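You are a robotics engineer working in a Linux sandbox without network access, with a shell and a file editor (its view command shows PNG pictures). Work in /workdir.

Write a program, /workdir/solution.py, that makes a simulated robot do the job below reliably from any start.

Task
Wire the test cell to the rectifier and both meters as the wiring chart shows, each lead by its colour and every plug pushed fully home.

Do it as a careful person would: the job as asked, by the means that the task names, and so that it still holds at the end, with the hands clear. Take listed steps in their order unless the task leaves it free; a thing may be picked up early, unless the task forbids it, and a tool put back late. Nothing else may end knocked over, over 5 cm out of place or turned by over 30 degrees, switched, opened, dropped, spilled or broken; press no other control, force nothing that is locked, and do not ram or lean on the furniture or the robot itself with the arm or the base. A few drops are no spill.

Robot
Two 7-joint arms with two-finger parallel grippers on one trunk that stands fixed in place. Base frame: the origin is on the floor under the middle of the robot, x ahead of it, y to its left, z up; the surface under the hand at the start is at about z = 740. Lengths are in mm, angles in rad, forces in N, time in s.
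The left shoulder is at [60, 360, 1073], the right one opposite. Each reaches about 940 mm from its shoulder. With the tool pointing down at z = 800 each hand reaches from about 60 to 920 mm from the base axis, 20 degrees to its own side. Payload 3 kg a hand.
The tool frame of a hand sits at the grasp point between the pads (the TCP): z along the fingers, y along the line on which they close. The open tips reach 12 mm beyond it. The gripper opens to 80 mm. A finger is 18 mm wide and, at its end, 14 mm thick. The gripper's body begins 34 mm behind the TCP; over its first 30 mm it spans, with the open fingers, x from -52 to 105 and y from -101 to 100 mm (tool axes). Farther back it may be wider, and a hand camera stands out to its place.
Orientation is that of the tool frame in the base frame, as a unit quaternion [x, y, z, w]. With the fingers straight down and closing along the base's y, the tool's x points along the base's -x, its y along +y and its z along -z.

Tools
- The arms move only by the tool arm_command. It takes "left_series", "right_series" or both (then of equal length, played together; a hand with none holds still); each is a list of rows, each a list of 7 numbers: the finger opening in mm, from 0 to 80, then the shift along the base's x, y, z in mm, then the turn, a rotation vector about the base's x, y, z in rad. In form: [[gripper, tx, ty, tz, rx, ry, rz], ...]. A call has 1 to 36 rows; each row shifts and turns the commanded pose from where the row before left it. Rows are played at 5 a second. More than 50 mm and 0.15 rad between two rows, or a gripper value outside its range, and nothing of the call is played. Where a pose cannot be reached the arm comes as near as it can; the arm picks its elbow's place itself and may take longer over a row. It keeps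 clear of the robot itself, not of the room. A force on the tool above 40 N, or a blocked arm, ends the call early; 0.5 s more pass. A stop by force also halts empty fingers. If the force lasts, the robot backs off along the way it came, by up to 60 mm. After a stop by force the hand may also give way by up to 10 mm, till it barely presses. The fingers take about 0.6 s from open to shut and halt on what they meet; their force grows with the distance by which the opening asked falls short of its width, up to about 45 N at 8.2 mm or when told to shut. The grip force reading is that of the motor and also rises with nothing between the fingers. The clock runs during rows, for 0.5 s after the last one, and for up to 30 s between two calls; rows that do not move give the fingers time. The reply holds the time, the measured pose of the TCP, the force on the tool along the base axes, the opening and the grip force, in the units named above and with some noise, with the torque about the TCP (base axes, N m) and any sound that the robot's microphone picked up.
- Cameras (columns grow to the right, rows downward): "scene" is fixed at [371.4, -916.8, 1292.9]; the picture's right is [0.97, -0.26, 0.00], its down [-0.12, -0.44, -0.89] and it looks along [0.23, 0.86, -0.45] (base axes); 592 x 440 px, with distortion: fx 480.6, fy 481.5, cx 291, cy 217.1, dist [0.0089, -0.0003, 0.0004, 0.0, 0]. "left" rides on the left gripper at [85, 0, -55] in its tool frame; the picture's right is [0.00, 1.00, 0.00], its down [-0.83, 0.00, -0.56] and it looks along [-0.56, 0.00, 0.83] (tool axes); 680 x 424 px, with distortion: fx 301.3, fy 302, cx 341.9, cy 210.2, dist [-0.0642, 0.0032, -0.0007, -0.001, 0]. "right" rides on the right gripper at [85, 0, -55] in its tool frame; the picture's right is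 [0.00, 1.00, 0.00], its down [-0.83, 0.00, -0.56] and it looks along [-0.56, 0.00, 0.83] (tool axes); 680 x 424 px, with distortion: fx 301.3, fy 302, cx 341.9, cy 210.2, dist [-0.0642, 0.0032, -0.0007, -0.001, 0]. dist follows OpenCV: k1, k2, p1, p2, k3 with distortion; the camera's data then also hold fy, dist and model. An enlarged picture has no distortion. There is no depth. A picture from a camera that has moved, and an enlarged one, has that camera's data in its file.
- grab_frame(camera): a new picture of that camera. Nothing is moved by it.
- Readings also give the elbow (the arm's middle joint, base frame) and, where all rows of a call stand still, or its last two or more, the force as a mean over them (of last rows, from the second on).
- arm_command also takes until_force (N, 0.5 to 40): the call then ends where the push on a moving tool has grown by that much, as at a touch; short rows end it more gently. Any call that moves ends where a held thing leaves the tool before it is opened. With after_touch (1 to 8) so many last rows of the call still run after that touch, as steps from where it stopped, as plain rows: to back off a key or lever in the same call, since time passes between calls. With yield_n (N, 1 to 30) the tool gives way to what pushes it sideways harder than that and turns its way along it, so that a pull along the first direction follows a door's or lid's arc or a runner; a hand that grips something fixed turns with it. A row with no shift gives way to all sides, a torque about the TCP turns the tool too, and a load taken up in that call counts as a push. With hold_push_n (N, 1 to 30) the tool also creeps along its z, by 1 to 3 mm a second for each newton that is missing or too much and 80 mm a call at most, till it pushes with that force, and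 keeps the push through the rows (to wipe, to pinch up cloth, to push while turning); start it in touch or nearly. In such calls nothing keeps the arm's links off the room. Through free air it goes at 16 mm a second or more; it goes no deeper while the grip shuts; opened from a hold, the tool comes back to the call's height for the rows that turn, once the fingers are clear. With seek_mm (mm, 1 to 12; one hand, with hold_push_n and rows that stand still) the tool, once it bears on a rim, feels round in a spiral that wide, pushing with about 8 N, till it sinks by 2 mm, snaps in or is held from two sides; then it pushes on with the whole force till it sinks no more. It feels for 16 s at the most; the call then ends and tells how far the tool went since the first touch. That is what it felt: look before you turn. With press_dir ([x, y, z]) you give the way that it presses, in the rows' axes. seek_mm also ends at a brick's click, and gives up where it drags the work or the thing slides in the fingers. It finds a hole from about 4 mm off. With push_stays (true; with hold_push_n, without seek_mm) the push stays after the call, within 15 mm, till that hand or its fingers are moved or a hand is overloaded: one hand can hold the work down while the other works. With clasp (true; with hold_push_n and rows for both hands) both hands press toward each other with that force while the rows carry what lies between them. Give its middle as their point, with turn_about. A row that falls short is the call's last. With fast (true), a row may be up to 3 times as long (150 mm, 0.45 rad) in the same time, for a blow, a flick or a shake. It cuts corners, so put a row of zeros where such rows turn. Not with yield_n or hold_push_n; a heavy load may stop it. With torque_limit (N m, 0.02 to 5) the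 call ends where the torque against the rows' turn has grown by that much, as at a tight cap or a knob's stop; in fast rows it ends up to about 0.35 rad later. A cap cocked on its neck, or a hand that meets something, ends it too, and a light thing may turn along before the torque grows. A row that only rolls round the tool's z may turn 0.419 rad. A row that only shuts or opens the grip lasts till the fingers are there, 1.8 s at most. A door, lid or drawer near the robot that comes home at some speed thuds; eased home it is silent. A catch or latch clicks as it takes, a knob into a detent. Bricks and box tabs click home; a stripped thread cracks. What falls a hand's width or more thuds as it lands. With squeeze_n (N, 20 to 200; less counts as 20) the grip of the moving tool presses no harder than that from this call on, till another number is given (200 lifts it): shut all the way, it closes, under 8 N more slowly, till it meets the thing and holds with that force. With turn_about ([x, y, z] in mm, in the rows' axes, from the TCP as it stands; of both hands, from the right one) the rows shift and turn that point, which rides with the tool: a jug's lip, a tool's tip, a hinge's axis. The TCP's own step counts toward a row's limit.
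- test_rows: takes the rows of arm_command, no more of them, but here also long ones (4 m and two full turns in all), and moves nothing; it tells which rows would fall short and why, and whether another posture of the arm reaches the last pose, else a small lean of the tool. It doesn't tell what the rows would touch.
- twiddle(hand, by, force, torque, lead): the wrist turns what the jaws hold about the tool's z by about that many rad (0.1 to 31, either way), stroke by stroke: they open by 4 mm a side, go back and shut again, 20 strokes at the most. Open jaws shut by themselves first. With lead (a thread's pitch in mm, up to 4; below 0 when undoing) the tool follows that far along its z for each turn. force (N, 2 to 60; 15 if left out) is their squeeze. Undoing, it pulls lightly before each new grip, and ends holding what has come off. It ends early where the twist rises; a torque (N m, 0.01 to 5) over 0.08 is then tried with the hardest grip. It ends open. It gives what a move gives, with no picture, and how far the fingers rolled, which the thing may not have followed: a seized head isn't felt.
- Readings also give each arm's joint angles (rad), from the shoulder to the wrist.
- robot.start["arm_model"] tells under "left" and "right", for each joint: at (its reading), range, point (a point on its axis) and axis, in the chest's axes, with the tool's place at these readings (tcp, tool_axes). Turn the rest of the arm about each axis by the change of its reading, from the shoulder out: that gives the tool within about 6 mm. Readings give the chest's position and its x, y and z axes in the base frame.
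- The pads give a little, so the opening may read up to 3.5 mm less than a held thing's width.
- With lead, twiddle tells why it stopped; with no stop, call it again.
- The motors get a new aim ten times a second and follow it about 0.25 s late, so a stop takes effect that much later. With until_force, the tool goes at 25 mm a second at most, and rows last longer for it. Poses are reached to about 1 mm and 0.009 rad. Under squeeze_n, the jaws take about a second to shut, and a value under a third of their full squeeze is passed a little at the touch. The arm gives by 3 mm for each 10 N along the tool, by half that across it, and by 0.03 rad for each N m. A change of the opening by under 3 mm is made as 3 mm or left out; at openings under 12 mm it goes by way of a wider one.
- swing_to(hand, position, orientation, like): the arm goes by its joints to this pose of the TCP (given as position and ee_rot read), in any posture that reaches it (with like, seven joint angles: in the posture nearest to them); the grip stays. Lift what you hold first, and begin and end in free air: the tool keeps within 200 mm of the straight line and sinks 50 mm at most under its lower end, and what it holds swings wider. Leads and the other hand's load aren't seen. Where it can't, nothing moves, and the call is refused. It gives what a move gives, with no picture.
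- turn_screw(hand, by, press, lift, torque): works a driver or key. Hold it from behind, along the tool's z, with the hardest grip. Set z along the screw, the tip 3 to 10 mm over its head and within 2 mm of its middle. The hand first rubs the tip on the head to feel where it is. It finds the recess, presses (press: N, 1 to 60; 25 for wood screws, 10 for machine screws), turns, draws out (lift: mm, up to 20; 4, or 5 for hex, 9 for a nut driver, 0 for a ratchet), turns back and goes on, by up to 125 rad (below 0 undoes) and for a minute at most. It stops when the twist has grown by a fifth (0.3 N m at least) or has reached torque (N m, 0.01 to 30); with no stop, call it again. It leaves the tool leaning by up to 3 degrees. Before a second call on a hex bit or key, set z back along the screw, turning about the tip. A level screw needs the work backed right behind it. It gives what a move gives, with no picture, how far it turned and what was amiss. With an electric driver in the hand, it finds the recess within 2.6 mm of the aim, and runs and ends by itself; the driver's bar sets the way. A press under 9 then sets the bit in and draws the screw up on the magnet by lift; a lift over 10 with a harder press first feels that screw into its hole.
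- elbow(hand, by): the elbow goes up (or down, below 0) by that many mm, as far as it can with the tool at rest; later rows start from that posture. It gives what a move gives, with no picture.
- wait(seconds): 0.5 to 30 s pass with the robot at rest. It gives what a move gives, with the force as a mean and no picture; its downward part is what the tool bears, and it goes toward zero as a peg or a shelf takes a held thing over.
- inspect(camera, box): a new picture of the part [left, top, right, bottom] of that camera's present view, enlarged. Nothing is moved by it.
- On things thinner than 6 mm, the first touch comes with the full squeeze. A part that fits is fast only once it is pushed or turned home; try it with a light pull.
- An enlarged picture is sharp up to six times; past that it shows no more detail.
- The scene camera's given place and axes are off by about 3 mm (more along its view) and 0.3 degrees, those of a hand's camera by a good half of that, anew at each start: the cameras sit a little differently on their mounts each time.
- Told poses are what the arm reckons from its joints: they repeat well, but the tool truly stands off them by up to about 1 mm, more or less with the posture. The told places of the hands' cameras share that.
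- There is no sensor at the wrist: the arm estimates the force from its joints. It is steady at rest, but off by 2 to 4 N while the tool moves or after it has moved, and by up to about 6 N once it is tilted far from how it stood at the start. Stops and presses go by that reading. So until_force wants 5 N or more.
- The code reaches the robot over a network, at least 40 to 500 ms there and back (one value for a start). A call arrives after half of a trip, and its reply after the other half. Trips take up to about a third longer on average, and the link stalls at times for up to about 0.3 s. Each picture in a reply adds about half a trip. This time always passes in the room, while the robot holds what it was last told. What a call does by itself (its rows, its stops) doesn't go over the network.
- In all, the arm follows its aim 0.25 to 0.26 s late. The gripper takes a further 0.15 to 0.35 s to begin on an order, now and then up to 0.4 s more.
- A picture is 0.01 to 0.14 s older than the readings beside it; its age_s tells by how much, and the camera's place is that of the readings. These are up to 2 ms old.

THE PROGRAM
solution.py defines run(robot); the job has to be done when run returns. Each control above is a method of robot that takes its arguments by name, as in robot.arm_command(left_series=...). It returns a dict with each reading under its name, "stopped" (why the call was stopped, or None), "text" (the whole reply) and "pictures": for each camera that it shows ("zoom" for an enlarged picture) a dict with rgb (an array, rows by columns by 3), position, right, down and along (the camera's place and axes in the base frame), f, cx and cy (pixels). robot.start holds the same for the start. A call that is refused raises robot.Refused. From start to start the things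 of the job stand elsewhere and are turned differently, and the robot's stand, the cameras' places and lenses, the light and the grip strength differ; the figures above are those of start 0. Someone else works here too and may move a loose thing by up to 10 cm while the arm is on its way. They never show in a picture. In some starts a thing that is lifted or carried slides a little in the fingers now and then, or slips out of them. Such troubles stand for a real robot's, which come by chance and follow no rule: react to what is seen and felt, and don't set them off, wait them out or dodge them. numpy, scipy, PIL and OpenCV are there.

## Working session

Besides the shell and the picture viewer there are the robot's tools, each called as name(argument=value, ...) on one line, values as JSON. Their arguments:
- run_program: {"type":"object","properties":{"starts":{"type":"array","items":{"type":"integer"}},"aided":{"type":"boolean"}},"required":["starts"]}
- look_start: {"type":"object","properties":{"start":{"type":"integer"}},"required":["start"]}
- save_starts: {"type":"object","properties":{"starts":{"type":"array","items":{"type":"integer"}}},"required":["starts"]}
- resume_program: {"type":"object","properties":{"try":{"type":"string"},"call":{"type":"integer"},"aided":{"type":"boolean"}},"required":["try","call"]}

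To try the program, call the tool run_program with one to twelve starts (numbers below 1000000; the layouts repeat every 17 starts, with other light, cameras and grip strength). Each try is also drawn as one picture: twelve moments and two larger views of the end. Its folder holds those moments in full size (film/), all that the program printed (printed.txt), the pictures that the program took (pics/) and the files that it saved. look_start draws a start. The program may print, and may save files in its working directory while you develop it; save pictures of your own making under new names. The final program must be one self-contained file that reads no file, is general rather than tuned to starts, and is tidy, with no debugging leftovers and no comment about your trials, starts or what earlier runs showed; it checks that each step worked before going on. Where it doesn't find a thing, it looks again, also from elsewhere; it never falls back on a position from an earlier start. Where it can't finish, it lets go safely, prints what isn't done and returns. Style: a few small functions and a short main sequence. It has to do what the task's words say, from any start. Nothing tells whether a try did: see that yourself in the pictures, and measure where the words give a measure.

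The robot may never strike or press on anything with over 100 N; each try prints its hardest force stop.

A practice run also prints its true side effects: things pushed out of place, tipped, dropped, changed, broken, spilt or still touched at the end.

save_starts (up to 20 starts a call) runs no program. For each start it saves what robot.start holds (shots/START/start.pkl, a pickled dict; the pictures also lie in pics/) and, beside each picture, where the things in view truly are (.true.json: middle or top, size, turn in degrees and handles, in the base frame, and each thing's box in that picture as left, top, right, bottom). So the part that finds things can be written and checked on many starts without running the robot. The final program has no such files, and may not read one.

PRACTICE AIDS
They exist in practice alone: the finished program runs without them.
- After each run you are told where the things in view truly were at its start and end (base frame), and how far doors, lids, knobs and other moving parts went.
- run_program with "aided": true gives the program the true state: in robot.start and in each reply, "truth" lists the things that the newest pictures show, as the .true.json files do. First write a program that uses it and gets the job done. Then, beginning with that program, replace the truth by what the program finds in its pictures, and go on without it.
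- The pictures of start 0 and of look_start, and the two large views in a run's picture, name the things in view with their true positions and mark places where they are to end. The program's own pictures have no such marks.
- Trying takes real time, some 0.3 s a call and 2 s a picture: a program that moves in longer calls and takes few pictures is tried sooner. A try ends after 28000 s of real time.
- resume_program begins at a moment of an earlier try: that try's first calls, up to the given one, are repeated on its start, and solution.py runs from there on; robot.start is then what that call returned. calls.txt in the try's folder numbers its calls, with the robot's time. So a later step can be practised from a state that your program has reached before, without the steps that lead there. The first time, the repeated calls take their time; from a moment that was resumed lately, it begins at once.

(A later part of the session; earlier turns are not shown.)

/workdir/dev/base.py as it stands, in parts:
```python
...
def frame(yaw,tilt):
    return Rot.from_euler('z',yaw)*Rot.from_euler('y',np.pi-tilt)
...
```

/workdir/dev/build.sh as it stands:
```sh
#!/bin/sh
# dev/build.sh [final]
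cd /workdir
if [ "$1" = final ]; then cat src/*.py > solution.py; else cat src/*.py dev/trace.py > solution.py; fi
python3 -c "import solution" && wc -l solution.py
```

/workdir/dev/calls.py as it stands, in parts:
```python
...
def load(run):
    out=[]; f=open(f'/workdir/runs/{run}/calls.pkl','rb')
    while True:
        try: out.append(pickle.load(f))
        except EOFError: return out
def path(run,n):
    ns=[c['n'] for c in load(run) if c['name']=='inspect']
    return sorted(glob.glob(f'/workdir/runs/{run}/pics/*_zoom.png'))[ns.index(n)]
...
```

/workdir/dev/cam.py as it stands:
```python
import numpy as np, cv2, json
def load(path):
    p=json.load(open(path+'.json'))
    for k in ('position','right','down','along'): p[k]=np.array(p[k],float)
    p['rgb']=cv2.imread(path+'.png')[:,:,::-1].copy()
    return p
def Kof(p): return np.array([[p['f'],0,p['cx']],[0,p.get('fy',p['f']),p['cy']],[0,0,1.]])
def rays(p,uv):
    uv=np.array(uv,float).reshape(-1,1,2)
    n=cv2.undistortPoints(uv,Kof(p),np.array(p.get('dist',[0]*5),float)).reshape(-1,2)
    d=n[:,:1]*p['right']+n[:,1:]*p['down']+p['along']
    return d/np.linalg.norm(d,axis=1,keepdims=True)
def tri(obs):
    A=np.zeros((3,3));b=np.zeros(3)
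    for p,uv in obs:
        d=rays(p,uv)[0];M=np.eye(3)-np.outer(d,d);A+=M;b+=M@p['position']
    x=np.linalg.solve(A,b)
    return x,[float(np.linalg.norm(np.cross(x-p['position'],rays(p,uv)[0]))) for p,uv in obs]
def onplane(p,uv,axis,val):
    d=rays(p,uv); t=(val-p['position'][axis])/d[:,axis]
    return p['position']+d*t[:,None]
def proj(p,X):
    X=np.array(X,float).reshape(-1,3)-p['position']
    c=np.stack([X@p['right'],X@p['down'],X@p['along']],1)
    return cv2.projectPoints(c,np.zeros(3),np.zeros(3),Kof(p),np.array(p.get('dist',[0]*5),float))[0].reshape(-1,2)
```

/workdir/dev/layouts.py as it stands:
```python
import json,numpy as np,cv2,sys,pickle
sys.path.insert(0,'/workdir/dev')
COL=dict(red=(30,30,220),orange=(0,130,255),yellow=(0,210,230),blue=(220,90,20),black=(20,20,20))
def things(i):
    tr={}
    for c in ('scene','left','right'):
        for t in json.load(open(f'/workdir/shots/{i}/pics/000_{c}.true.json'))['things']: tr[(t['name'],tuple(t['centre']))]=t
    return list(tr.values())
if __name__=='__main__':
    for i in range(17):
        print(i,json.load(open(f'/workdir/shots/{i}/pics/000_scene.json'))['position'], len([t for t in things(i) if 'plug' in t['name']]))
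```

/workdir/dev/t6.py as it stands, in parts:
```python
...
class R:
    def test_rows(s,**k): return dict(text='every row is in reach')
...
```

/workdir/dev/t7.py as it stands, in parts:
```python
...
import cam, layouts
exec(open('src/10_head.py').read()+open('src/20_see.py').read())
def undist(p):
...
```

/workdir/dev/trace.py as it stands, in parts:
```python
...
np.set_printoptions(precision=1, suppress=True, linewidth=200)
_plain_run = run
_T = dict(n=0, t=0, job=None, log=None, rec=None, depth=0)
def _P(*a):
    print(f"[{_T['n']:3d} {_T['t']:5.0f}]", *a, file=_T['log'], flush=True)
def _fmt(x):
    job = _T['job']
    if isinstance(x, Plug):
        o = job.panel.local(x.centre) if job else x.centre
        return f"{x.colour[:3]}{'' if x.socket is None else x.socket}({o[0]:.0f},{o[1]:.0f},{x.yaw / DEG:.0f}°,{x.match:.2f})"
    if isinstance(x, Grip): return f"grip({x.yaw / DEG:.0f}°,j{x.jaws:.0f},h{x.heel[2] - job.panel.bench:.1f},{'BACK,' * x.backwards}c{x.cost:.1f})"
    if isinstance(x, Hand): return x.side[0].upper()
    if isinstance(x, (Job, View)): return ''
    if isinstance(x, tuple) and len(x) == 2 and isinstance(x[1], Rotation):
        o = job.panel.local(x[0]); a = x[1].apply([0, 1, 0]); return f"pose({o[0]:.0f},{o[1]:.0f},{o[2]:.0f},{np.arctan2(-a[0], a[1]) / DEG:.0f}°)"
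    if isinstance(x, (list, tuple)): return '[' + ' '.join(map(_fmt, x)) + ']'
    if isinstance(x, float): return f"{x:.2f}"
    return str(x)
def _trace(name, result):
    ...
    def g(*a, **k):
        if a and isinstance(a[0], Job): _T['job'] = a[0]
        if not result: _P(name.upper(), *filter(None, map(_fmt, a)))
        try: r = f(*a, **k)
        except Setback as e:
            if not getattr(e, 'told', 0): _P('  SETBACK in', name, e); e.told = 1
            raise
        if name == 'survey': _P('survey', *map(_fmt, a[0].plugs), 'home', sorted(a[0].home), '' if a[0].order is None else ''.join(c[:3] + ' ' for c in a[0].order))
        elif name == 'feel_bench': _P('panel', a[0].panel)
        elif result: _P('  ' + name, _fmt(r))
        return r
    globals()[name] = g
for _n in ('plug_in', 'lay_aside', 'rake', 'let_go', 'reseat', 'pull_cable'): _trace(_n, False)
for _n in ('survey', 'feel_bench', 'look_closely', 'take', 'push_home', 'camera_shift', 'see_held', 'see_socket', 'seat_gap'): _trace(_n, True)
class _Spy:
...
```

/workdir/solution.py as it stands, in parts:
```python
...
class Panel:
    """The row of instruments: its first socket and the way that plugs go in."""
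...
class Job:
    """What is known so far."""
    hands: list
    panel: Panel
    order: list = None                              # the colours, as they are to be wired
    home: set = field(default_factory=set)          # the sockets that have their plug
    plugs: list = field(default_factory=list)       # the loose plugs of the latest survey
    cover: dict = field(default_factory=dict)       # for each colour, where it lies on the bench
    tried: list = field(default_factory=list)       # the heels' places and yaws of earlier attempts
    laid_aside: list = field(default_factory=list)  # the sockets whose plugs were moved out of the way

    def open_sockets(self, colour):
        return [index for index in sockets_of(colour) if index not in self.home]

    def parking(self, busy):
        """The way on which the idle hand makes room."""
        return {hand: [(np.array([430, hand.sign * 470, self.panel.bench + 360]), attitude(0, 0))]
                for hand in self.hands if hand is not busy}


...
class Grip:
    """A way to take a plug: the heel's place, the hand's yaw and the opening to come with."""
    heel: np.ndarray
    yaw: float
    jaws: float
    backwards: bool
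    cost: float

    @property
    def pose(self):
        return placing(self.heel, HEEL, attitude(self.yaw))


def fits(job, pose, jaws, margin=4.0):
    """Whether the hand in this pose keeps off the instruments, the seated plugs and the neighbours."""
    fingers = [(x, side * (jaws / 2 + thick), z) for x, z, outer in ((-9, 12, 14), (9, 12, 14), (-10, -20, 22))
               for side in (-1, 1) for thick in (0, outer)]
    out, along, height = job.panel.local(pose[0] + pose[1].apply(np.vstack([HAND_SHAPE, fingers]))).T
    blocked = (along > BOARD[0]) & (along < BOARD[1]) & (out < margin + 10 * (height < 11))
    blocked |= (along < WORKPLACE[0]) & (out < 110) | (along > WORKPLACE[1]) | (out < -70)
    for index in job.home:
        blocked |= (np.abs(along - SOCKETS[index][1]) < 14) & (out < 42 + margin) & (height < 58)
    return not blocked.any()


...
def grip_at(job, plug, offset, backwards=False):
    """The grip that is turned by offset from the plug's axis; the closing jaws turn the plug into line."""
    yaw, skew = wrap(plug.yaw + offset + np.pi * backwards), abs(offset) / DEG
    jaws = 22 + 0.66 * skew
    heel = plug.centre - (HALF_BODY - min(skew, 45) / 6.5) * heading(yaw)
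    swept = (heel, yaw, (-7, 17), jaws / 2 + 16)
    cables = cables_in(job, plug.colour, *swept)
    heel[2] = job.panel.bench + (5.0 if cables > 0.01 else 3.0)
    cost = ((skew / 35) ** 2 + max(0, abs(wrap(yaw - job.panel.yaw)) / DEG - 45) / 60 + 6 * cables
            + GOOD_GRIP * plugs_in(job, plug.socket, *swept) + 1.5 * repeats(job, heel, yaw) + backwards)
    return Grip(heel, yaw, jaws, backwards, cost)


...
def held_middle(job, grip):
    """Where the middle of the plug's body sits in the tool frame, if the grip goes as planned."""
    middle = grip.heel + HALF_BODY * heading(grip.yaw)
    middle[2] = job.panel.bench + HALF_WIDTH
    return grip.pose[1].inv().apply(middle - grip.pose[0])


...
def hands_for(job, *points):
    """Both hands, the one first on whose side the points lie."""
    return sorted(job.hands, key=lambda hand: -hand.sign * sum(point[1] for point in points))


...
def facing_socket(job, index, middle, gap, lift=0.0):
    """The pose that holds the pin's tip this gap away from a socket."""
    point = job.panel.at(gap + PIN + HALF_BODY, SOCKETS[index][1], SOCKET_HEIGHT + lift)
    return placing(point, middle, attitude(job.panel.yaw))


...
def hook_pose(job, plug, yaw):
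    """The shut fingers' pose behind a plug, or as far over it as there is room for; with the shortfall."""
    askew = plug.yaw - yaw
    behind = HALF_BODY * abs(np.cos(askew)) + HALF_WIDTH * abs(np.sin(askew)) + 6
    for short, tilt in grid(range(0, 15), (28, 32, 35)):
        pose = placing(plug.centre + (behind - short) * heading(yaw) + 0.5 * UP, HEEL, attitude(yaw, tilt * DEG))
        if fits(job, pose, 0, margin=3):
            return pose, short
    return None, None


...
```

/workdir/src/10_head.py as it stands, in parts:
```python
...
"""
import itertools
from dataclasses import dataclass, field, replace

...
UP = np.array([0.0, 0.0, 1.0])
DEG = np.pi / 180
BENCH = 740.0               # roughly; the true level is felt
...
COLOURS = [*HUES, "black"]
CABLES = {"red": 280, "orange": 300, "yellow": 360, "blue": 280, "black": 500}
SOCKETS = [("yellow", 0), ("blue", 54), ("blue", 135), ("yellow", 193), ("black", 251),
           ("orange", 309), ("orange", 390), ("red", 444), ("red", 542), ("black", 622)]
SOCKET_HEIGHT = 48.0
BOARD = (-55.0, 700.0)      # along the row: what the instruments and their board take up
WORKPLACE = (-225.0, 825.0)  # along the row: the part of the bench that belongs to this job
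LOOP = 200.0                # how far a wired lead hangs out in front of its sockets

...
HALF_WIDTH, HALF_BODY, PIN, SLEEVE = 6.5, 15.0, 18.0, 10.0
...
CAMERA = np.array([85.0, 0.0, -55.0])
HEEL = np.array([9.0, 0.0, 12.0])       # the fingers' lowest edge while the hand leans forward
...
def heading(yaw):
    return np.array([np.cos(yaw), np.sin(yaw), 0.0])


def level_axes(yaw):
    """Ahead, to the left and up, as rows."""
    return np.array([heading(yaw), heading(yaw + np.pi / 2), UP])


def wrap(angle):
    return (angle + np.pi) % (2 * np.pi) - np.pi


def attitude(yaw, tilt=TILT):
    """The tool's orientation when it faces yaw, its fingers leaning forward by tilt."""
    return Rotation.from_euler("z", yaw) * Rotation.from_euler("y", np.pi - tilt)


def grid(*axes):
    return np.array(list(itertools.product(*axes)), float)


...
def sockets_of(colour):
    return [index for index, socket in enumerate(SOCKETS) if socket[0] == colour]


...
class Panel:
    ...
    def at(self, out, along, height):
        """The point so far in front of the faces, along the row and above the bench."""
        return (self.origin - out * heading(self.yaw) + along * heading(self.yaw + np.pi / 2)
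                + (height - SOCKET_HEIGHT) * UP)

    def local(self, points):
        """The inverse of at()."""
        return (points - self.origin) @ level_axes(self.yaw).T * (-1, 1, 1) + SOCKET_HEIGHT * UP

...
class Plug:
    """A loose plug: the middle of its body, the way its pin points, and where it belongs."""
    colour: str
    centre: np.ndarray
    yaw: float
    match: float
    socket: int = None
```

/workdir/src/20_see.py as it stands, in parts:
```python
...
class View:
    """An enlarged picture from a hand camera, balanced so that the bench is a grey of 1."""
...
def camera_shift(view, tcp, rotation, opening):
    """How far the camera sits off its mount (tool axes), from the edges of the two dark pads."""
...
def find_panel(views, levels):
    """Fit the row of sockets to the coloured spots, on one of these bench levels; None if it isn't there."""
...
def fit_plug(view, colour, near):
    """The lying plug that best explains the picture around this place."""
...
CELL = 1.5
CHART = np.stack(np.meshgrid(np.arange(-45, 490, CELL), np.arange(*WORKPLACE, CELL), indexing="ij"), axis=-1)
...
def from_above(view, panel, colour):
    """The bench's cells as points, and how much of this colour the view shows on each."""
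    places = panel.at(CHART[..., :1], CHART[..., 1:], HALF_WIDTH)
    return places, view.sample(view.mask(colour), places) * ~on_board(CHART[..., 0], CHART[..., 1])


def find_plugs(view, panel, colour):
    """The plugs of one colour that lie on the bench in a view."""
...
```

```bash
cd /workdir && mkdir -p old && cp -r src old/src_v1 && python3 - <<'EOF'
import re
s=open('src/10_head.py').read()
s=s.replace('''LOOP = 200.0                # how far a wired lead hangs out in front of its sockets''','''LOOP = 185.0                # how far a wired lead hangs out in front of its sockets''')
s=s.replace('''    """A loose plug: the middle of its body, the way its pin points, and where it belongs."""''','''    """A loose plug: the middle of its body, the way its pin points, and how well it was seen."""''').replace("    match: float\n    socket: int = None\n","    match: float = 1.0\n\n\n")
s=s.replace("import itertools\n","import functools\nimport itertools\n")
open('src/10_head.py','w').write(s)
EOF
cat > src/30_move.py <<'EOF'


# ---------------------------------------------------------------- moving

class Setback(Exception):
    """A step didn't work: the hands come clear and the bench is looked at anew."""


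class Hand:
    """One arm with its gripper and its camera. A pose is a position with a rotation."""

    def __init__(self, robot, side, readings):
        self.robot, self.side, self.readings = robot, side, readings
        self.sign = 1 if side == "left" else -1
        self.jaws, self.camera, self.white = 80.0, CAMERA, None
        self.easy_joints = self.joints

    @property
    def position(self):
        return np.array(self.readings[self.side + "_position"], float)

    @property
    def rotation(self):
        return Rotation.from_quat(self.readings[self.side + "_ee_rot"])

    @property
    def pose(self):
        return self.position, self.rotation

    @property
    def opening(self):
        return self.readings[self.side + "_opening"]

    @property
    def joints(self):
        return np.array(self.readings[self.side + "_joint angles"], float)

    def rows(self, way, step=48.0, turn=0.14):
        """The rows that lead through a list of poses."""
        rows, (position, rotation) = [], self.pose
        for goal, facing in way:
            shift, twist = goal - position, (facing * rotation.inv()).as_rotvec()
            count = int(np.ceil(max(1, norm(shift) / step, norm(twist) / turn)))
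            rows += [[float(value) for value in (self.jaws, *shift / count, *twist / count)]] * count
            position, rotation = goal, facing
        return rows

    def go(self, *way, **limits):
        """Move through free air."""
        travel({self: way}, **limits)

    def shift(self, by):
        self.go((self.position + by, self.rotation))

    def feel(self, by, force, step=4.0):
        """Move slowly until the hand meets this force."""
        return self.play(self.rows([(self.position + by, self.rotation)], step), until_force=force)

    def draw(self, *way):
        """Move slowly where a cable might catch."""
        if self.play(self.rows(way), until_force=12)["stopped"]:
            raise Setback("something caught")

    def set_jaws(self, opening):
        self.jaws = opening
        self.play([[opening, 0, 0, 0, 0, 0, 0]])

    def play(self, rows, **options):
        reply = self.robot.arm_command(**{self.side + "_series": rows}, **options)
        self.readings.update(reply)
        return reply

    def unwind(self):
        """Take an easy posture again if the shoulder has wound toward its limits."""
        if abs(self.joints - self.easy_joints)[[0, 2]].max() > 0.7:
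            self.readings.update(self.robot.swing_to(hand=self.side, position=self.position.tolist(),
                                                     orientation=self.rotation.as_quat().tolist(),
                                                     like=self.easy_joints.tolist()))

    def look(self, box):
        picture = self.robot.inspect(camera=self.side, box=box)["pictures"]["zoom"]
        if self.white is None:
            self.white = np.median(picture["rgb"][:250].reshape(-1, 3), axis=0)
        return View(picture, self.position + self.rotation.apply(self.camera), self.white)


def series(ways, **limits):
    """The rows for one hand or both, made equally long."""
    rows = {hand: hand.rows(way, **limits) for hand, way in ways.items()}
    length = max(map(len, rows.values()))
    return {hand.side + "_series": own + [[hand.jaws, 0, 0, 0, 0, 0, 0]] * (length - len(own))
            for hand, own in rows.items()}


def travel(ways, **limits):
    """Move each hand along its way at the same time, and make sure that they got there."""
    hand, rows = next(iter(ways)), series(ways, **limits)
    for first in range(0, len(rows[hand.side + "_series"]), 36):
        reply = hand.robot.arm_command(**{name: own[first:first + 36] for name, own in rows.items()})
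        hand.readings.update(reply)
        if reply["stopped"] or "out of reach" in reply["text"]:
            raise Setback("a move ended early")


def reachable(ways):
    reply = next(iter(ways)).robot.test_rows(**series(ways, step=np.inf, turn=np.inf))
    return "every row is in reach" in reply["text"]


def raised(pose, by):
    return pose[0] + by * UP, pose[1]


def placing(point, held, rotation):
    """The pose that brings a point of the tool frame to a point of the room."""
    return point - rotation.apply(held), rotation
EOF
cat > src/40_plan.py <<'EOF'


# ---------------------------------------------------------------- planning

HAND_SHAPE = np.vstack([grid((-20, 20), np.linspace(-102, 102, 13), (-34,)),
                        grid((-32, 32), np.linspace(-102, 102, 13), (-70, -100)),
                        grid((-51, 97), (-25, 0, 25), (-47,)),
                        grid((-60, 90), (-70, 70), (-170, -280))])
PLUG_PLAN = np.vstack([grid((-15, -5, 5, 15), (-6, 6), (0,)), grid((-22, 24, 32), (0,), (0,))])
CARRY_HEIGHT = 87.0
DANGLE = 85.0               # how far behind the hand a hoisted lead hangs
GOOD_GRIP = 4.0             # a grip that costs more than this isn't tried


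@dataclass
class Job:
    """What is known so far."""
    hands: list
    panel: Panel
    home: set = field(default_factory=set)          # the sockets that have their plug
    plugs: list = field(default_factory=list)       # the loose plugs of the latest survey
    cover: dict = field(default_factory=dict)       # for each colour, where it lies on the bench
    tried: list = field(default_factory=list)       # the heels' places and yaws of earlier attempts

    def open_sockets(self, colour):
        return [index for index in sockets_of(colour) if index not in self.home]

    def loose(self, colour):
        return [plug for plug in self.plugs if plug.colour == colour]

    def once_wired(self, colours):
        """The job as it will stand when these leads are wired too."""
        return replace(self, home=self.home.union(*map(sockets_of, colours)),
                       plugs=[plug for plug in self.plugs if plug.colour not in colours],
                       cover={colour: cover for colour, cover in self.cover.items() if colour not in colours})

    def parking(self, busy):
        """The way on which the idle hand makes room."""
        return {hand: [(np.array([430, hand.sign * 470, self.panel.bench + 360]), attitude(0, 0))]
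                for hand in self.hands if hand is not busy}


@dataclass
class Grip:
    """A way to take a plug: the heel's place, the hand's yaw and the opening to come with."""
    plug: Plug
    heel: np.ndarray
    yaw: float
    jaws: float
    cost: float

    @property
    def pose(self):
        return placing(self.heel, HEEL, attitude(self.yaw))


def fits(job, pose, jaws, margin=4.0):
    """Whether the hand in this pose keeps off the instruments, the seated plugs and the neighbours."""
    fingers = [(x, side * (jaws / 2 + thick), z) for x, z, outer in ((-9, 12, 14), (9, 12, 14), (-10, -20, 22))
               for side in (-1, 1) for thick in (0, outer)]
    out, along, height = job.panel.local(pose[0] + pose[1].apply(np.vstack([HAND_SHAPE, fingers]))).T
    blocked = (along > BOARD[0]) & (along < BOARD[1]) & (out < margin + 10 * (height < 11))
    blocked |= (along < WORKPLACE[0]) & (out < 110) | (along > WORKPLACE[1]) & (height < 200) | (out < -70)
    for index in job.home:
        blocked |= (np.abs(along - SOCKETS[index][1]) < 14) & (out < 42 + margin) & (height < 58)
    return not blocked.any()


def under_loops(job, out, along):
    """Which of these places lie under or within the loop of a wired lead."""
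    spans = [[SOCKETS[index][1] for index in sockets_of(colour)] for colour in COLOURS if not job.open_sockets(colour)]
    return (out < LOOP) & np.any([(along > low - 12) & (along < high + 12) for low, high in spans], axis=0)


def clutter(job, plug, origin, yaw, ahead, half_width):
    """What lies in a rectangle on the bench besides a plug's own lead, as a cost."""
    points = origin + grid(np.arange(*ahead, 2.0), np.arange(-half_width, half_width, 2.0), (0,)) @ level_axes(yaw)
    places = job.panel.local(points)[:, :2]
    rows, columns = np.clip(((places - CHART[0, 0]) / CELL).round().astype(int), 0, np.subtract(CHART.shape[:2], 1)).T
    cables = sum(cover[rows, columns].mean() for colour, cover in job.cover.items() if colour != plug.colour)
    outlines = [(other.centre + PLUG_PLAN @ level_axes(other.yaw) - origin) @ level_axes(yaw).T for other in job.plugs
                if other.colour != plug.colour or norm(other.centre - plug.centre) > 15]
    plugs = sum(np.any((x > ahead[0]) & (x < ahead[1]) & (np.abs(y) < half_width)) for x, y, _ in map(np.transpose, outlines))
    return 6 * cables + GOOD_GRIP * (plugs + under_loops(job, *places.T).any())


def repeats(job, heel, yaw):
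    return sum(norm(heel - place) < 10 and abs(wrap(yaw - earlier)) < 20 * DEG for place, earlier in job.tried)


def grip_at(job, plug, offset):
    """The grip that is turned by offset from the plug's axis; the closing jaws turn the plug into line."""
    yaw, skew = wrap(plug.yaw + offset), abs(offset) / DEG
    jaws = 22 + 0.66 * skew
    heel = plug.centre - (HALF_BODY - min(skew, 45) / 6.5) * heading(yaw)
    in_the_way = clutter(job, plug, heel, yaw, (-7, 17), jaws / 2 + 16)
    heel[2] = job.panel.bench + (4.5 if in_the_way > 0.06 else 2.0)
    cost = ((skew / 35) ** 2 + max(0, abs(wrap(yaw - job.panel.yaw)) / DEG - 45) / 60 + in_the_way
            + 1.5 * repeats(job, heel, yaw) + under_loops(job, *job.panel.local(heel - 110 * heading(yaw))[:2]))
    return Grip(plug, heel, yaw, jaws, cost)


def grips(job, colour):
    """All grips on a lead's loose plugs that there is room for, the best first."""
    found = [grip_at(job, plug, offset * DEG) for plug in job.loose(colour)
             for offset in (0, -15, 15, -30, 30, -42, 42, -54, 54)]
    return sorted((grip for grip in found if grip.cost < GOOD_GRIP and fits(job, grip.pose, grip.jaws)),
                  key=lambda grip: grip.cost)


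def effort(job, colour):
    """How hard a lead is to get at."""
    in_the_open = [plug for plug in job.loose(colour) if not under_loops(job, *job.panel.local(plug.centre)[:2])]
    cost = min([grip.cost for grip in grips(job, colour)] + [GOOD_GRIP + 1 for _ in in_the_open] + [20])
    threaded = job.cover[colour][under_loops(job, CHART[..., 0], CHART[..., 1])].sum() * CELL ** 2
    spanned = [SOCKETS[index][1] for index in sockets_of(colour)]
    return cost + threaded / 500 + 2 * under_loops(job, 0, np.array(spanned)).any()


def wiring_order(job):
    """The leads that are left: a half-wired one first, the others so that no loop traps a later one."""
    @functools.cache
    def cost(colour, earlier):
        return effort(job.once_wired(earlier), colour) + 50 * len(earlier) * (len(job.open_sockets(colour)) == 1)

    return min(itertools.permutations(colour for colour in COLOURS if job.open_sockets(colour)),
               key=lambda order: sum(cost(colour, frozenset(order[:n])) for n, colour in enumerate(order)))


def held_middle(job, grip):
    """Where the middle of the plug's body sits in the tool frame, if the grip goes as planned."""
    middle = grip.heel + HALF_BODY * heading(grip.yaw)
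    middle[2] = job.panel.bench + HALF_WIDTH
    return grip.pose[1].inv().apply(middle - grip.pose[0])


def facing_socket(job, index, middle, gap, lift=0.0):
    """The pose that holds the pin's tip this gap away from a socket."""
    point = job.panel.at(gap + PIN + HALF_BODY, SOCKETS[index][1], SOCKET_HEIGHT + lift)
    return placing(point, middle, attitude(job.panel.yaw))


def landing(job, colour, index):
    """The cost and the place where a lead's free end is best put when its other end goes to this socket."""
    side = 1 if index == min(sockets_of(colour)) else -1
    chord, options = 0.75 * (CABLES[colour] + 50), []
    for out, stretch in grid((200, 220, 240), (1, 0.9, 1.1)):
        along = SOCKETS[index][1] + side * np.sqrt(max((stretch * chord) ** 2 - (out - 15) ** 2, 90 ** 2))
        there = Plug(colour, job.panel.at(out, along, HALF_WIDTH), job.panel.yaw + side * 65 * DEG)
        others = replace(job, plugs=[plug for plug in job.plugs if plug.colour != colour], home=set())
        cost = clutter(others, there, there.centre, there.yaw, (-45, 45), 35) + abs(out - 220) / 60 + 3 * abs(stretch - 1)
        options.append((cost, (out, along)))
    return min(options)


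def carrying_way(job, start, colour, index):
    """The way from a grip to the front of a socket. A lead's first plug is hoisted till the whole lead hangs,
    and comes down so that the other plug lands where it is easy to take."""
    out, along, _ = job.panel.local(start[0])
    ahead, socket = attitude(job.panel.yaw), SOCKETS[index][1]
    if len(job.open_sockets(colour)) == 1:
        return [(job.panel.at(out, along, CARRY_HEIGHT), start[1]), (job.panel.at(max(out, 130), along, CARRY_HEIGHT), start[1]),
                (job.panel.at(130, socket, CARRY_HEIGHT), ahead)]
    hanging, (_, (spot_out, spot_along)) = CABLES[colour] + 30, landing(job, colour, index)
    return [(job.panel.at(out, along, CARRY_HEIGHT), start[1]), (job.panel.at(max(out, 130), along, hanging + 70), start[1]),
            (job.panel.at(spot_out - DANGLE, spot_along, hanging + 70), ahead),
            (job.panel.at(spot_out - DANGLE, spot_along, hanging), ahead),
            (job.panel.at(spot_out - DANGLE, socket, CARRY_HEIGHT), ahead)]


def hands_for(job, *points):
    """Both hands, the one first on whose side the points lie."""
    return sorted(job.hands, key=lambda hand: -hand.sign * sum(point[1] for point in points))


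def best_route(job, colour):
    """The hand, the grip and the socket for a lead's next plug; or None."""
    sockets = job.open_sockets(colour)
    extra = {index: landing(job, colour, index)[0] if len(sockets) == 2 else 0 for index in sockets}
    options = sorted(itertools.product(grips(job, colour), sockets), key=lambda option: option[0].cost + extra[option[1]]
                     + abs(option[0].heel[1] - job.panel.socket(option[1])[1]) / 400)
    for grip, index in options[:10]:
        way = [raised(grip.pose, 150), grip.pose, *carrying_way(job, grip.pose, colour, index),
               facing_socket(job, index, held_middle(job, grip), -PIN)]
        for hand in hands_for(job, grip.heel, job.panel.socket(index)):
            if reachable({hand: way, **job.parking(hand)}):
                return hand, grip, index
    return None


def hook_pose(job, plug, yaw):
    """The shut fingers' pose behind a plug, or as far over it as there is room for; with the shortfall."""
    askew = plug.yaw - yaw
    behind = HALF_BODY * abs(np.cos(askew)) + HALF_WIDTH * abs(np.sin(askew)) + 6
    for short, tilt in grid(range(0, 15), (28, 32, 35)):
        pose = placing(plug.centre + (behind - short) * heading(yaw) + 0.5 * UP, HEEL, attitude(yaw, tilt * DEG))
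        if fits(job, pose, 0, margin=3):
            return pose, short
    return None, None


def best_rake(job, colour):
    """The hand, plug, yaw and length of the stroke after which a lead is best to take; or None."""
    strokes = []
    for plug, yaw in itertools.product(job.loose(colour), job.panel.yaw + DEG * np.array([0, -25, 25, -50, 50, -80, 80])):
        pose, short = hook_pose(job, plug, yaw)
        for length in (30, 45, 60, 80, 100, 125) if pose else ():
            if fits(job, (pose[0] - length * heading(yaw), pose[1]), 0, margin=3):
                moved = replace(plug, centre=plug.centre - length * heading(yaw))
                after = replace(job, plugs=[moved] + [other for other in job.plugs if other.colour != colour])
                cost = (min([grip.cost for grip in grips(after, colour)] + [2 * GOOD_GRIP]) + length / 60 + short / 6
                        + abs(yaw - job.panel.yaw) + repeats(job, plug.centre, yaw)
                        + clutter(job, plug, plug.centre, yaw, (-length - 10, 30), 20))
                strokes.append((cost, plug, yaw, length, pose))
    for _, plug, yaw, length, pose in sorted(strokes, key=lambda stroke: stroke[0])[:6]:
        for hand in hands_for(job, plug.centre):
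            way = [raised(pose, 150), pose, (pose[0] - length * heading(yaw), pose[1])]
            if reachable({hand: way, **job.parking(hand)}):
                return hand, plug, yaw, length
    return None
EOF
cat > src/50_do.py <<'EOF'


# ---------------------------------------------------------------- working

LOOKOUTS = [(200, 225, 340), (120, 150, 300), (260, 300, 300), (300, 180, 340)]    # out, aside, height


def find_workplace(hands):
    """Calibrate both cameras on their own fingers and find the instruments, looking around if need be."""
    for hand in hands:
        view = hand.look([120, 130, 560, 404])
        hand.camera, hand.white = CAMERA + camera_shift(view, hand.position, hand.rotation, hand.opening), None
    for x, y in ((None, None), (540, 240), (440, 260), (620, 240), (540, 420)):
        if x:
            travel({hand: [(np.array([x, hand.sign * y, BENCH + 360]), attitude(0, 0))] for hand in hands})
        panel = find_panel([hand.look([20, 0, 660, 399]) for hand in hands], BENCH + np.arange(-60, 61, 4))
        if panel:
            return Job(hands, panel)
    return None


def survey(job, lookout=LOOKOUTS[0]):
    """Lift both hands clear and note where the loose plugs and the cables lie."""
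    out, aside, height = lookout
    middle = SOCKETS[-1][1] / 2
    travel({hand: [raised(hand.pose, max(0, job.panel.bench + 170 - hand.position[2])),
                   (job.panel.at(out, middle + hand.sign * aside, height), attitude(job.panel.yaw, -8 * DEG))]
            for hand in job.hands})
    for hand in job.hands:
        hand.unwind()
        hand.white = None
    views = [hand.look([100, 0, 580, 299]) for hand in job.hands]
    note_bench(job, views)
    return views


def note_bench(job, views):
    job.plugs = []
    for colour in COLOURS:
        left, right = (from_above(view, job.panel, colour)[1] for view in views)
        job.cover[colour] = np.where(CHART[..., 1] > SOCKETS[-1][1] / 2, left, right)
        count = len(job.open_sockets(colour))
        seen = [plug for view in views for plug in find_plugs(view, job.panel, colour)] if count else []
        for plug in sorted(seen, key=lambda plug: -plug.match):
            if len(job.loose(colour)) < count and all(norm(plug.centre - other.centre) > 15 for other in job.loose(colour)):
                job.plugs.append(plug)


def feel_bench(job):
    """Touch a bare spot of the bench for its level, and fit the row of sockets to that."""
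    views = survey(job)
    spots = [job.panel.at(out, along, 0) for out, along in grid((260, 200, 320, 380), range(0, 700, 100))]
    spot = min(spots, key=lambda spot: clutter(job, Plug("", spot, 0), spot, job.panel.yaw, (-25, 25), 30))
    hand, pose = hands_for(job, spot)[0], placing(spot, HEEL, attitude(job.panel.yaw, 15 * DEG))
    hand.jaws = 0
    travel({hand: [raised(pose, 80), raised(pose, 20)], **job.parking(hand)})
    if hand.feel(-36 * UP, 6, step=3)["stopped"]:
        job.panel = find_panel(views, [(hand.position + hand.rotation.apply(HEEL))[2]]) or job.panel


def look_closely(job, hand, plug, pose):
    """Hover over a pose near a plug, and find the plug again from there."""
    travel({hand: [raised(pose, 150), raised(pose, 70)], **job.parking(hand)})
    seen = fit_plug(hand.look([170, 60, 510, 272]), plug.colour, plug.centre)
    if seen.match < 0.65 or norm(seen.centre - plug.centre) > 14 or abs(wrap(seen.yaw - plug.yaw)) > 25 * DEG:
        raise Setback(f"the {plug.colour} plug isn't where it was")
    return seen


def rake(job, hand, plug, yaw, length):
    """Hook the shut fingers behind a plug and draw it out; where they land on top, they roll it out."""
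    job.tried.append((plug.centre, yaw))
    hand.jaws = 0
    pose, _ = hook_pose(job, look_closely(job, hand, plug, hook_pose(job, plug, yaw)[0]), yaw)
    if pose is None:
        raise Setback("there is no room for the fingers")
    hand.go(raised(pose, 14))
    hand.feel(-14 * UP, 6, step=3)
    over = hand.position[2] - pose[0][2]
    if over > 9:
        raise Setback("the hand met something on its way down")
    pressed = (hand.position - min(over, 3) * UP, hand.rotation)
    hand.play(hand.rows([pressed, (pose[0] - 12 * heading(yaw), pose[1])], step=4)
              + [[0, *(-(length - 6) / 8 * heading(yaw)), 0, 0, 0]] * 8)
    hand.shift(4 * heading(yaw) + 30 * UP)


def take(job, hand, grip):
    """Grip a plug by its body. Gives the middle of the body in the tool frame."""
    job.tried.append((grip.heel, grip.yaw))
    hand.jaws = grip.jaws
    seen = look_closely(job, hand, grip.plug, grip.pose)
    grip = grip_at(job, seen, wrap(grip.yaw - seen.yaw))
    if not fits(job, grip.pose, hand.jaws, margin=1.5):
        raise Setback("there is no room for the hand")
    hand.go(raised(grip.pose, 16))
    hand.feel(grip.pose[0] - hand.position, 7)
    grip.heel[2] = (hand.position + hand.rotation.apply(HEEL))[2]
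    if grip.heel[2] > job.panel.bench + 8:
        raise Setback("the hand met something on its way down")
    hand.set_jaws(0)
    if not 10.5 < hand.opening < 13.5:
        raise Setback(f"the grip on the {seen.colour} plug is not good")
    return held_middle(job, grip)


def carry(job, hand, colour, index):
    way = carrying_way(job, hand.pose, colour, index)
    hand.draw(*way[:2])
    for pose in way[2:]:
        hand.go(pose, step=25, turn=0.1)
    if hand.opening < 10.5:
        raise Setback("the plug slipped out")


def push_home(job, hand, index, middle):
    """Feed the held plug's pin into its socket and push until it snaps. Tells whether it did."""
    ahead = heading(job.panel.yaw)
    for _ in range(2):
        hand.go(facing_socket(job, index, middle, 9))
    hand.look([272, 230, 412, 360])
    replies = [hand.feel(18 * ahead, 12, step=3)]
    if replies[-1]["stopped"]:
        replies.append(hand.play([[0] * 7] * 2, hold_push_n=20, press_dir=ahead.tolist(), seek_mm=5))
    for force in (24, 35):
        short = (facing_socket(job, index, middle, -PIN)[0] - hand.position) @ ahead
        if short > 13 or any("snap" in reply["text"] for reply in replies):
            break
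        replies.append(hand.feel((short + 18) * ahead, force, step=2))
    return any("snap" in reply["text"] for reply in replies)


def plug_in(job, hand, grip, index):
    middle = take(job, hand, grip)
    carry(job, hand, grip.plug.colour, index)
    hand.go(facing_socket(job, index, middle, 55, -20))
    hand.look([262, 240, 422, 400])
    if not push_home(job, hand, index, middle):
        raise Setback(f"the {grip.plug.colour} plug didn't snap in")
    job.home.add(index)
    hand.set_jaws(30)
    hand.shift(45 * UP - 20 * heading(job.panel.yaw))


def let_go(job):
    """Put down whatever a hand still holds, away from the instruments, and open it."""
    for hand in job.hands:
        out, along, height = job.panel.local(hand.position)
        if hand.jaws == 0 and hand.opening > 2:
            if height > 30:
                hand.play(hand.rows([(job.panel.at(max(out, 110), along, height), hand.rotation)], step=20))
                hand.feel(-(height - 21) * UP, 7, step=20)
            hand.set_jaws(hand.opening + 20)


def next_step(job):
    """Do the most pressing thing for the plugs in sight. Tells whether there was one to do."""
    for colour in wiring_order(job):
        for plan, act in ((best_route, plug_in), (best_rake, rake)):
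            choice = plan(job, colour)
            if choice:
                act(job, *choice)
                return True
    return False


def wire(job):
    feel_bench(job)
    lookout = 0
    for _ in range(24):
        try:
            survey(job, LOOKOUTS[lookout % len(LOOKOUTS)])
            if len(job.home) == len(SOCKETS):
                return
            lookout = 0 if next_step(job) else lookout + 1
            if lookout > 4:
                return
        except Setback:
            let_go(job)


def run(robot):
    readings = dict(robot.start)
    job = find_workplace([Hand(robot, side, readings) for side in ("left", "right")])
    if job is None:
        print("Not done: the instruments were not found.")
        return
    wire(job)
    missing = [SOCKETS[index][0] for index in range(len(SOCKETS)) if index not in job.home]
    print("Not plugged in: " + ", ".join(missing) if missing else "All ten plugs are home.")
EOF
python3 - <<'EOF'
s=open('/workdir/dev/trace.py').read()
s=s.replace("""{x.colour[:3]}{'' if x.socket is None else x.socket}(""","""{x.colour[:3]}(""")
s=s.replace("""return f"grip({x.yaw / DEG:.0f}°,j{x.jaws:.0f},h{x.heel[2] - job.panel.bench:.1f},{'BACK,' * x.backwards}c{x.cost:.1f})\"""","""return f"{_fmt(x.plug)} grip({x.yaw / DEG:.0f}°,j{x.jaws:.0f},h{x.heel[2] - job.panel.bench:.1f},c{x.cost:.1f})\"""")
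s=s.replace(""", '' if a[0].order is None else ''.join(c[:3] + ' ' for c in a[0].order))""",")")
s=s.replace("'see_held', 'see_socket', 'seat_gap')","'see_held', 'see_socket', 'seat_gap', 'wiring_order')")
s=s.replace("""            return r
        return call""","""            if 'carry' in who and name == 'arm_command' and 'truth' in r and _FILM:
                g = s._r.grab_frame(camera='scene'); fr = sys._getframe(1)
                while fr.f_code.co_name != 'carry': fr = fr.f_back
                col, job = fr.f_locals['colour'], _T['job']; T = g['truth']; T = T['things'] if isinstance(T, dict) else T
                _P('   truth hand', job.panel.local(np.array(r[side + '_position'])), *[f"{job.panel.local(np.array(t['centre'])).round()} tilt {t['tilt']}" for t in T if t['name'] == col + ' plug'])
            return r
        return call""")
s=s.replace("_plain_run = run","_plain_run = run\n_FILM = True")
open('/workdir/dev/trace.py','w').write(s)
EOF
dev/build.sh; cat dev/t6.py
```

```text
892 solution.py
# offline planner check on the survey pictures of run 004
import sys,glob,pickle,time,re; sys.path.insert(0,'dev'); sys.path.insert(0,'.')
import cam, solution as S
from solution import *
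S._T['log']=sys.stdout
class R:
    def test_rows(s,**k): return dict(text='every row is in reach')
for i in map(int,sys.argv[1:]):
    fs=sorted(glob.glob(f'runs/004_start{i}/pics/*zoom.png')); P=[cam.load(f[:-4]) for f in fs]
    views=[View(p,p['position'],np.median(p['rgb'][:250].reshape(-1,3),axis=0)) for p in P[:2]]
    panel=find_panel(views,[740.]); st=pickle.load(open(f'shots/{i}/start.pkl','rb'))
    job=Job([Hand(R(),s,st) for s in ('left','right')],panel); S._T['job']=job
    t=time.process_time(); note_bench(job,views); job.order=wiring_order(job); print(i,job.order,round(time.process_time()-t,1))
    for p in job.plugs:
        t=time.process_time(); g=grips(job,p); w=in_the_way(job,p); r=route_aside(job,p) if w else route_to_socket(job,p)
        print('  ',S._fmt(p),'WAY' if w else '',S._fmt(r) if r else ('rake',S._fmt(best_rake(job,p))),round(time.process_time()-t,1))
```

```bash
cd /workdir && cat > dev/t6.py <<'EOF'
# offline planner check on the true layouts
import sys,json,pickle,time; sys.path.insert(0,'dev'); sys.path.insert(0,'.')
import layouts, solution as S
from solution import *
S._T['log']=open('/dev/null','w')
P=json.load(open('dev/panels.json'))
class R:
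    def test_rows(s,**k): return dict(text='every row is in reach')
def job_of(i):
    st=pickle.load(open(f'shots/{i}/start.pkl','rb')); panel=Panel(np.array([*P[str(i)],788.]),0.)
    job=Job([Hand(R(),s,st) for s in ('left','right')],panel); T=layouts.things(i)
    for c in COLOURS:
        a,b=[np.array(t['centre']) for t in T if t['name']==c+' plug']; u=(b-a)/norm(b-a); cov=np.zeros(CHART.shape[:2],np.float32)
        px=lambda p: tuple(int(v) for v in ((panel.local(p)[:2]-CHART[0,0])/CELL)[::-1])
        cv2.line(cov,px(a),px(b),1,2)
        for p,d in ((a,-u),(b,u)): job.plugs.append(Plug(c,p-4*d,np.arctan2(d[1],d[0]))); cv2.line(cov,px(p-15*d),px(p+7*d),1,8)
        job.cover[c]=cov
    return job
if __name__=='__main__':
  for i in range(17):
    job=job_of(i); S._T['job']=job
    t=time.process_time(); o=wiring_order(job); t=time.process_time()-t
    r=best_route(job,o[0]) or best_rake(job,o[0])
    print(i,f'{t:.1f}s',*[f"{c[:3]}:{effort(job.once_wired(o[:n]),c):.1f}" for n,c in enumerate(o)],'|',S._fmt(r))
EOF
python3 dev/t6.py
```

```text
0 1.5s red:2.8 ora:2.1 blu:5.0 bla:3.0 yel:1.6 | [L red(73,329,-97°,1.00) grip(-43°,j58,h4.5,c2.8) 7]
1 1.3s blu:0.7 yel:0.5 ora:0.7 red:6.0 bla:0.6 | [R blu(101,261,89°,1.00) grip(74°,j32,h2.0,c0.7) 2]
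2 1.3s blu:0.9 red:2.4 ora:2.3 yel:0.8 bla:0.5 | [R blu(120,84,-104°,1.00) grip(-89°,j32,h2.0,c0.9) 2]
3 1.3s red:2.4 blu:0.7 ora:1.0 yel:1.1 bla:1.8 | [L red(74,633,96°,1.00) grip(42°,j58,h2.0,c2.4) 7]
4 1.3s blu:1.5 yel:2.4 ora:0.6 red:3.3 bla:0.6 | [R blu(100,133,-99°,1.00) grip(-69°,j42,h4.5,c1.5) 2]
5 1.3s ora:0.9 red:6.0 bla:3.2 blu:2.6 yel:0.6 | [L ora(142,564,103°,1.00) grip(88°,j32,h2.0,c0.9) 6]
6 1.3s blu:0.7 yel:1.6 ora:0.8 red:3.3 bla:1.8 | [R blu(101,-64,-90°,1.00) grip(-75°,j32,h2.0,c0.7) 2]
7 1.4s blu:2.4 yel:1.9 ora:0.5 red:2.6 bla:0.5 | [R blu(72,39,-97°,1.00) grip(-43°,j58,h2.0,c2.4) 1]
8 1.3s blu:0.9 yel:2.4 ora:2.4 red:5.9 bla:3.7 | [R blu(109,-15,-103°,1.00) grip(-88°,j32,h2.0,c0.9) 1]
9 0.8s blu:1.5 ora:0.6 red:6.0 yel:1.8 bla:1.6 | [R blu(98,403,98°,1.00) grip(68°,j42,h4.5,c1.5) 2]
10 0.9s blu:0.7 yel:3.5 ora:0.6 red:6.2 bla:0.6 | [R blu(123,4,-91°,1.00) grip(-76°,j32,h2.0,c0.7) 1]
11 0.9s blu:0.9 yel:2.1 red:1.0 ora:1.8 bla:0.7 | [R blu(87,10,-86°,1.00) grip(-56°,j42,h2.0,c0.9) 2]
12 1.3s blu:1.3 yel:0.6 ora:0.6 red:6.1 bla:0.6 | [R blu(110,372,102°,1.00) grip(87°,j32,h4.5,c1.3) 2]
13 1.3s red:1.5 blu:0.9 yel:0.6 ora:1.7 bla:0.6 | [L red(88,639,94°,1.00) grip(52°,j50,h2.0,c1.5) 7]
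14 1.4s blu:0.6 ora:1.0 yel:2.1 red:5.9 bla:0.6 | [R blu(106,-21,-87°,1.00) grip(-72°,j32,h2.0,c0.6) 1]
15 1.3s blu:0.6 red:1.6 yel:0.7 ora:0.4 bla:0.5 | [R blu(134,137,-93°,1.00) grip(-78°,j32,h2.0,c0.7) 2]
16 1.3s blu:0.9 yel:1.9 red:0.8 ora:0.6 bla:0.7 | [R blu(131,106,-102°,1.00) grip(-87°,j32,h2.0,c0.9) 1]
```

run_program(starts=[13,11,15,4], aided=true)

```text
start 13: the program ran to its end; ended at 524 s after 282 calls; force stops 1, the hardest at 42 N; side effects: none; picture: runs/008_start13/film.png
truly, at the start (base frame, mm): black lead middle [501.0, -29.0, 743.0]; black plug middle [476.0, 247.0, 746.0], turned 98.0 degrees; black plug middle [527.0, -305.0, 746.0], turned 106.0 degrees; yellow lead middle [570.0, -68.0, 743.0]; yellow plug middle [580.0, 139.0, 746.0], turned 88.0 degrees; yellow plug middle [560.0, -275.0, 746.0], turned 154.0 degrees; orange lead middle [625.0, 131.0, 743.0]; orange plug middle [619.0, 308.0, 746.0], turned 23.0 degrees; orange plug middle [632.0, -46.0, 746.0], turned 160.0 degrees; blue lead middle [711.0, -88.0, 743.0]; blue plug middle [681.0, 76.0, 746.0], turned -179.0 degrees; blue plug middle [742.0, -252.0, 746.0], turned 159.0 degrees; red lead middle [713.0, 188.0, 743.0]; red plug middle [702.0, 355.0, 746.0], turned -76.0 degrees; red plug middle [723.0, 21.0, 746.0], turned -157.0 degrees
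truly, at the end (base frame, mm): black lead middle [672.0, 145.0, 759.0]; black plug middle [780.0, -36.0, 788.0], turned 79.0 degrees; black plug middle [780.0, 335.0, 788.0], turned 134.0 degrees; yellow lead middle [680.0, -191.0, 763.0]; yellow plug middle [780.0, -94.0, 788.0], turned 89.0 degrees; yellow plug middle [780.0, -287.0, 788.0], turned -130.0 degrees; orange lead middle [687.0, 62.0, 764.0]; orange plug middle [780.0, 103.0, 788.0], turned 53.0 degrees; orange plug middle [780.0, 22.0, 788.0], turned -117.0 degrees; blue lead middle [691.0, -195.0, 765.0]; blue plug middle [780.0, -152.0, 788.0], turned -62.0 degrees; blue plug middle [780.0, -233.0, 788.0], turned -153.0 degrees; red lead middle [692.0, 204.0, 767.0]; red plug middle [780.0, 157.0, 788.0], turned 81.0 degrees; red plug middle [780.0, 255.0, 788.0], turned 160.0 degrees
All ten plugs are home.

start 11: the program ran to its end; ended at 490 s after 285 calls; force stops 2, the hardest at 43 N; side effects: none; picture: runs/008_start11/film.png
truly, at the start (base frame, mm): black lead middle [456.0, 3.0, 743.0]; black plug middle [459.0, 280.0, 746.0], turned 93.0 degrees; black plug middle [453.0, -274.0, 746.0], turned 100.0 degrees; yellow lead middle [564.0, -38.0, 743.0]; yellow plug middle [590.0, 167.0, 746.0], turned 82.0 degrees; yellow plug middle [536.0, -243.0, 746.0], turned 91.0 degrees; orange lead middle [513.0, 50.0, 743.0]; orange plug middle [504.0, 227.0, 746.0], turned 24.0 degrees; orange plug middle [522.0, -127.0, 746.0], turned 161.0 degrees; blue lead middle [591.0, -166.0, 743.0]; blue plug middle [579.0, 1.0, 746.0], turned -168.0 degrees; blue plug middle [603.0, -332.0, 746.0], turned 125.0 degrees; red lead middle [607.0, 177.0, 743.0]; red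 plug middle [594.0, 343.0, 746.0], turned -90.0 degrees; red plug middle [611.0, 10.0, 746.0], turned -107.0 degrees
truly, at the end (base frame, mm): black lead middle [460.0, 3.0, 743.0]; black plug middle [459.0, 280.0, 746.0], turned 91.0 degrees; black plug middle [486.0, -272.0, 746.0], turned 101.0 degrees; yellow lead middle [580.0, -239.0, 763.0]; yellow plug middle [680.0, -144.0, 788.0], turned -84.0 degrees; yellow plug middle [680.0, -337.0, 788.0], turned 83.0 degrees; orange lead middle [513.0, 50.0, 743.0]; orange plug middle [504.0, 227.0, 746.0], turned 40.0 degrees; orange plug middle [522.0, -127.0, 746.0], turned 144.0 degrees; blue lead middle [591.0, -234.0, 768.0]; blue plug middle [680.0, -202.0, 788.0], turned -70.0 degrees; blue plug middle [680.0, -283.0, 788.0], turned -90.0 degrees; red lead middle [592.0, 155.0, 767.0]; red plug middle [680.0, 205.0, 788.0], turned 77.0 degrees; red plug middle [680.0, 107.0, 788.0], turned -42.0 degrees; masking cap middle [574.0, 530.0, 768.0], turned -90.0 degrees
Not plugged in: black, orange, orange, black

start 15: the program ran to its end; ended at 298 s after 178 calls; force stops 0; side effects: none; picture: runs/008_start15/film.png
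truly, at the start (base frame, mm): black lead middle [479.0, 93.0, 743.0]; black plug middle [531.0, 364.0, 746.0], turned 96.0 degrees; black plug middle [410.0, -175.0, 746.0], turned 111.0 degrees; yellow lead middle [495.0, -159.0, 743.0]; yellow plug middle [507.0, 48.0, 747.0], turned -94.0 degrees; yellow plug middle [489.0, -366.0, 746.0], turned 151.0 degrees; orange lead middle [481.0, 41.0, 744.0]; orange plug middle [429.0, 209.0, 746.0], turned 0.0 degrees; orange plug middle [548.0, -122.0, 746.0], turned 137.0 degrees; blue lead middle [563.0, -38.0, 743.0]; blue plug middle [571.0, 129.0, 746.0], turned 150.0 degrees; blue plug middle [556.0, -205.0, 746.0], turned 41.0 degrees; red lead middle [624.0, 156.0, 743.0]; red plug middle [605.0, 322.0, 746.0], turned -73.0 degrees; red plug middle [643.0, -10.0, 746.0], turned -154.0 degrees
truly, at the end (base frame, mm): black lead middle [479.0, 93.0, 743.0]; black plug middle [531.0, 364.0, 746.0], turned 90.0 degrees; black plug middle [410.0, -175.0, 746.0], turned 138.0 degrees; yellow lead middle [580.0, -241.0, 763.0]; yellow plug middle [680.0, -144.0, 788.0], turned 175.0 degrees; yellow plug middle [680.0, -337.0, 788.0], turned -117.0 degrees; orange lead middle [475.0, 38.0, 744.0]; orange plug middle [429.0, 209.0, 746.0], turned 46.0 degrees; orange plug middle [528.0, -131.0, 746.0], turned 116.0 degrees; blue lead middle [591.0, -245.0, 768.0]; blue plug middle [680.0, -283.0, 788.0], turned 72.0 degrees; blue plug middle [680.0, -202.0, 788.0], turned 75.0 degrees; red lead middle [592.0, 154.0, 768.0]; red plug middle [680.0, 107.0, 788.0], turned 90.0 degrees; red plug middle [680.0, 205.0, 788.0], turned -117.0 degrees
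Not plugged in: black, orange, orange, black

start 4: the program ran to its end; ended at 188 s after 127 calls; force stops 0; side effects: none; picture: runs/008_start4/film.png
truly, at the start (base frame, mm): black lead middle [430.0, 122.0, 743.0]; black plug middle [444.0, 398.0, 746.0], turned 90.0 degrees; black plug middle [415.0, -155.0, 746.0], turned 98.0 degrees; yellow lead middle [577.0, -60.0, 743.0]; yellow plug middle [513.0, 137.0, 746.0], turned -79.0 degrees; yellow plug middle [640.0, -257.0, 746.0], turned 168.0 degrees; orange lead middle [524.0, 135.0, 743.0]; orange plug middle [502.0, 311.0, 746.0], turned 31.0 degrees; orange plug middle [546.0, -41.0, 746.0], turned 156.0 degrees; blue lead middle [613.0, 6.0, 743.0]; blue plug middle [643.0, 170.0, 746.0], turned -173.0 degrees; blue plug middle [589.0, -159.0, 746.0], turned -109.0 degrees; red lead middle [623.0, 133.0, 745.0]; red plug middle [622.0, 300.0, 746.0], turned 64.0 degrees; red plug middle [645.0, -31.0, 747.0], turned -75.0 degrees
truly, at the end (base frame, mm): black lead middle [429.0, 122.0, 743.0]; black plug middle [444.0, 398.0, 746.0], turned 96.0 degrees; black plug middle [415.0, -155.0, 746.0], turned 87.0 degrees; yellow lead middle [570.0, -62.0, 743.0]; yellow plug middle [513.0, 136.0, 746.0], turned -88.0 degrees; yellow plug middle [640.0, -257.0, 746.0], turned -129.0 degrees; orange lead middle [524.0, 135.0, 743.0]; orange plug middle [502.0, 311.0, 746.0], turned 83.0 degrees; orange plug middle [546.0, -41.0, 746.0], turned 112.0 degrees; blue lead middle [593.0, -194.0, 765.0]; blue plug middle [680.0, -233.0, 788.0], turned -16.0 degrees; blue plug middle [680.0, -152.0, 788.0], turned 97.0 degrees; red lead middle [591.0, 205.0, 770.0]; red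 plug middle [680.0, 255.0, 788.0], turned -90.0 degrees; red plug middle [680.0, 156.0, 788.0], turned -89.0 degrees; masking cap middle [574.0, 580.0, 768.0], turned -90.0 degrees
Not plugged in: yellow, yellow, black, orange, orange, black
```

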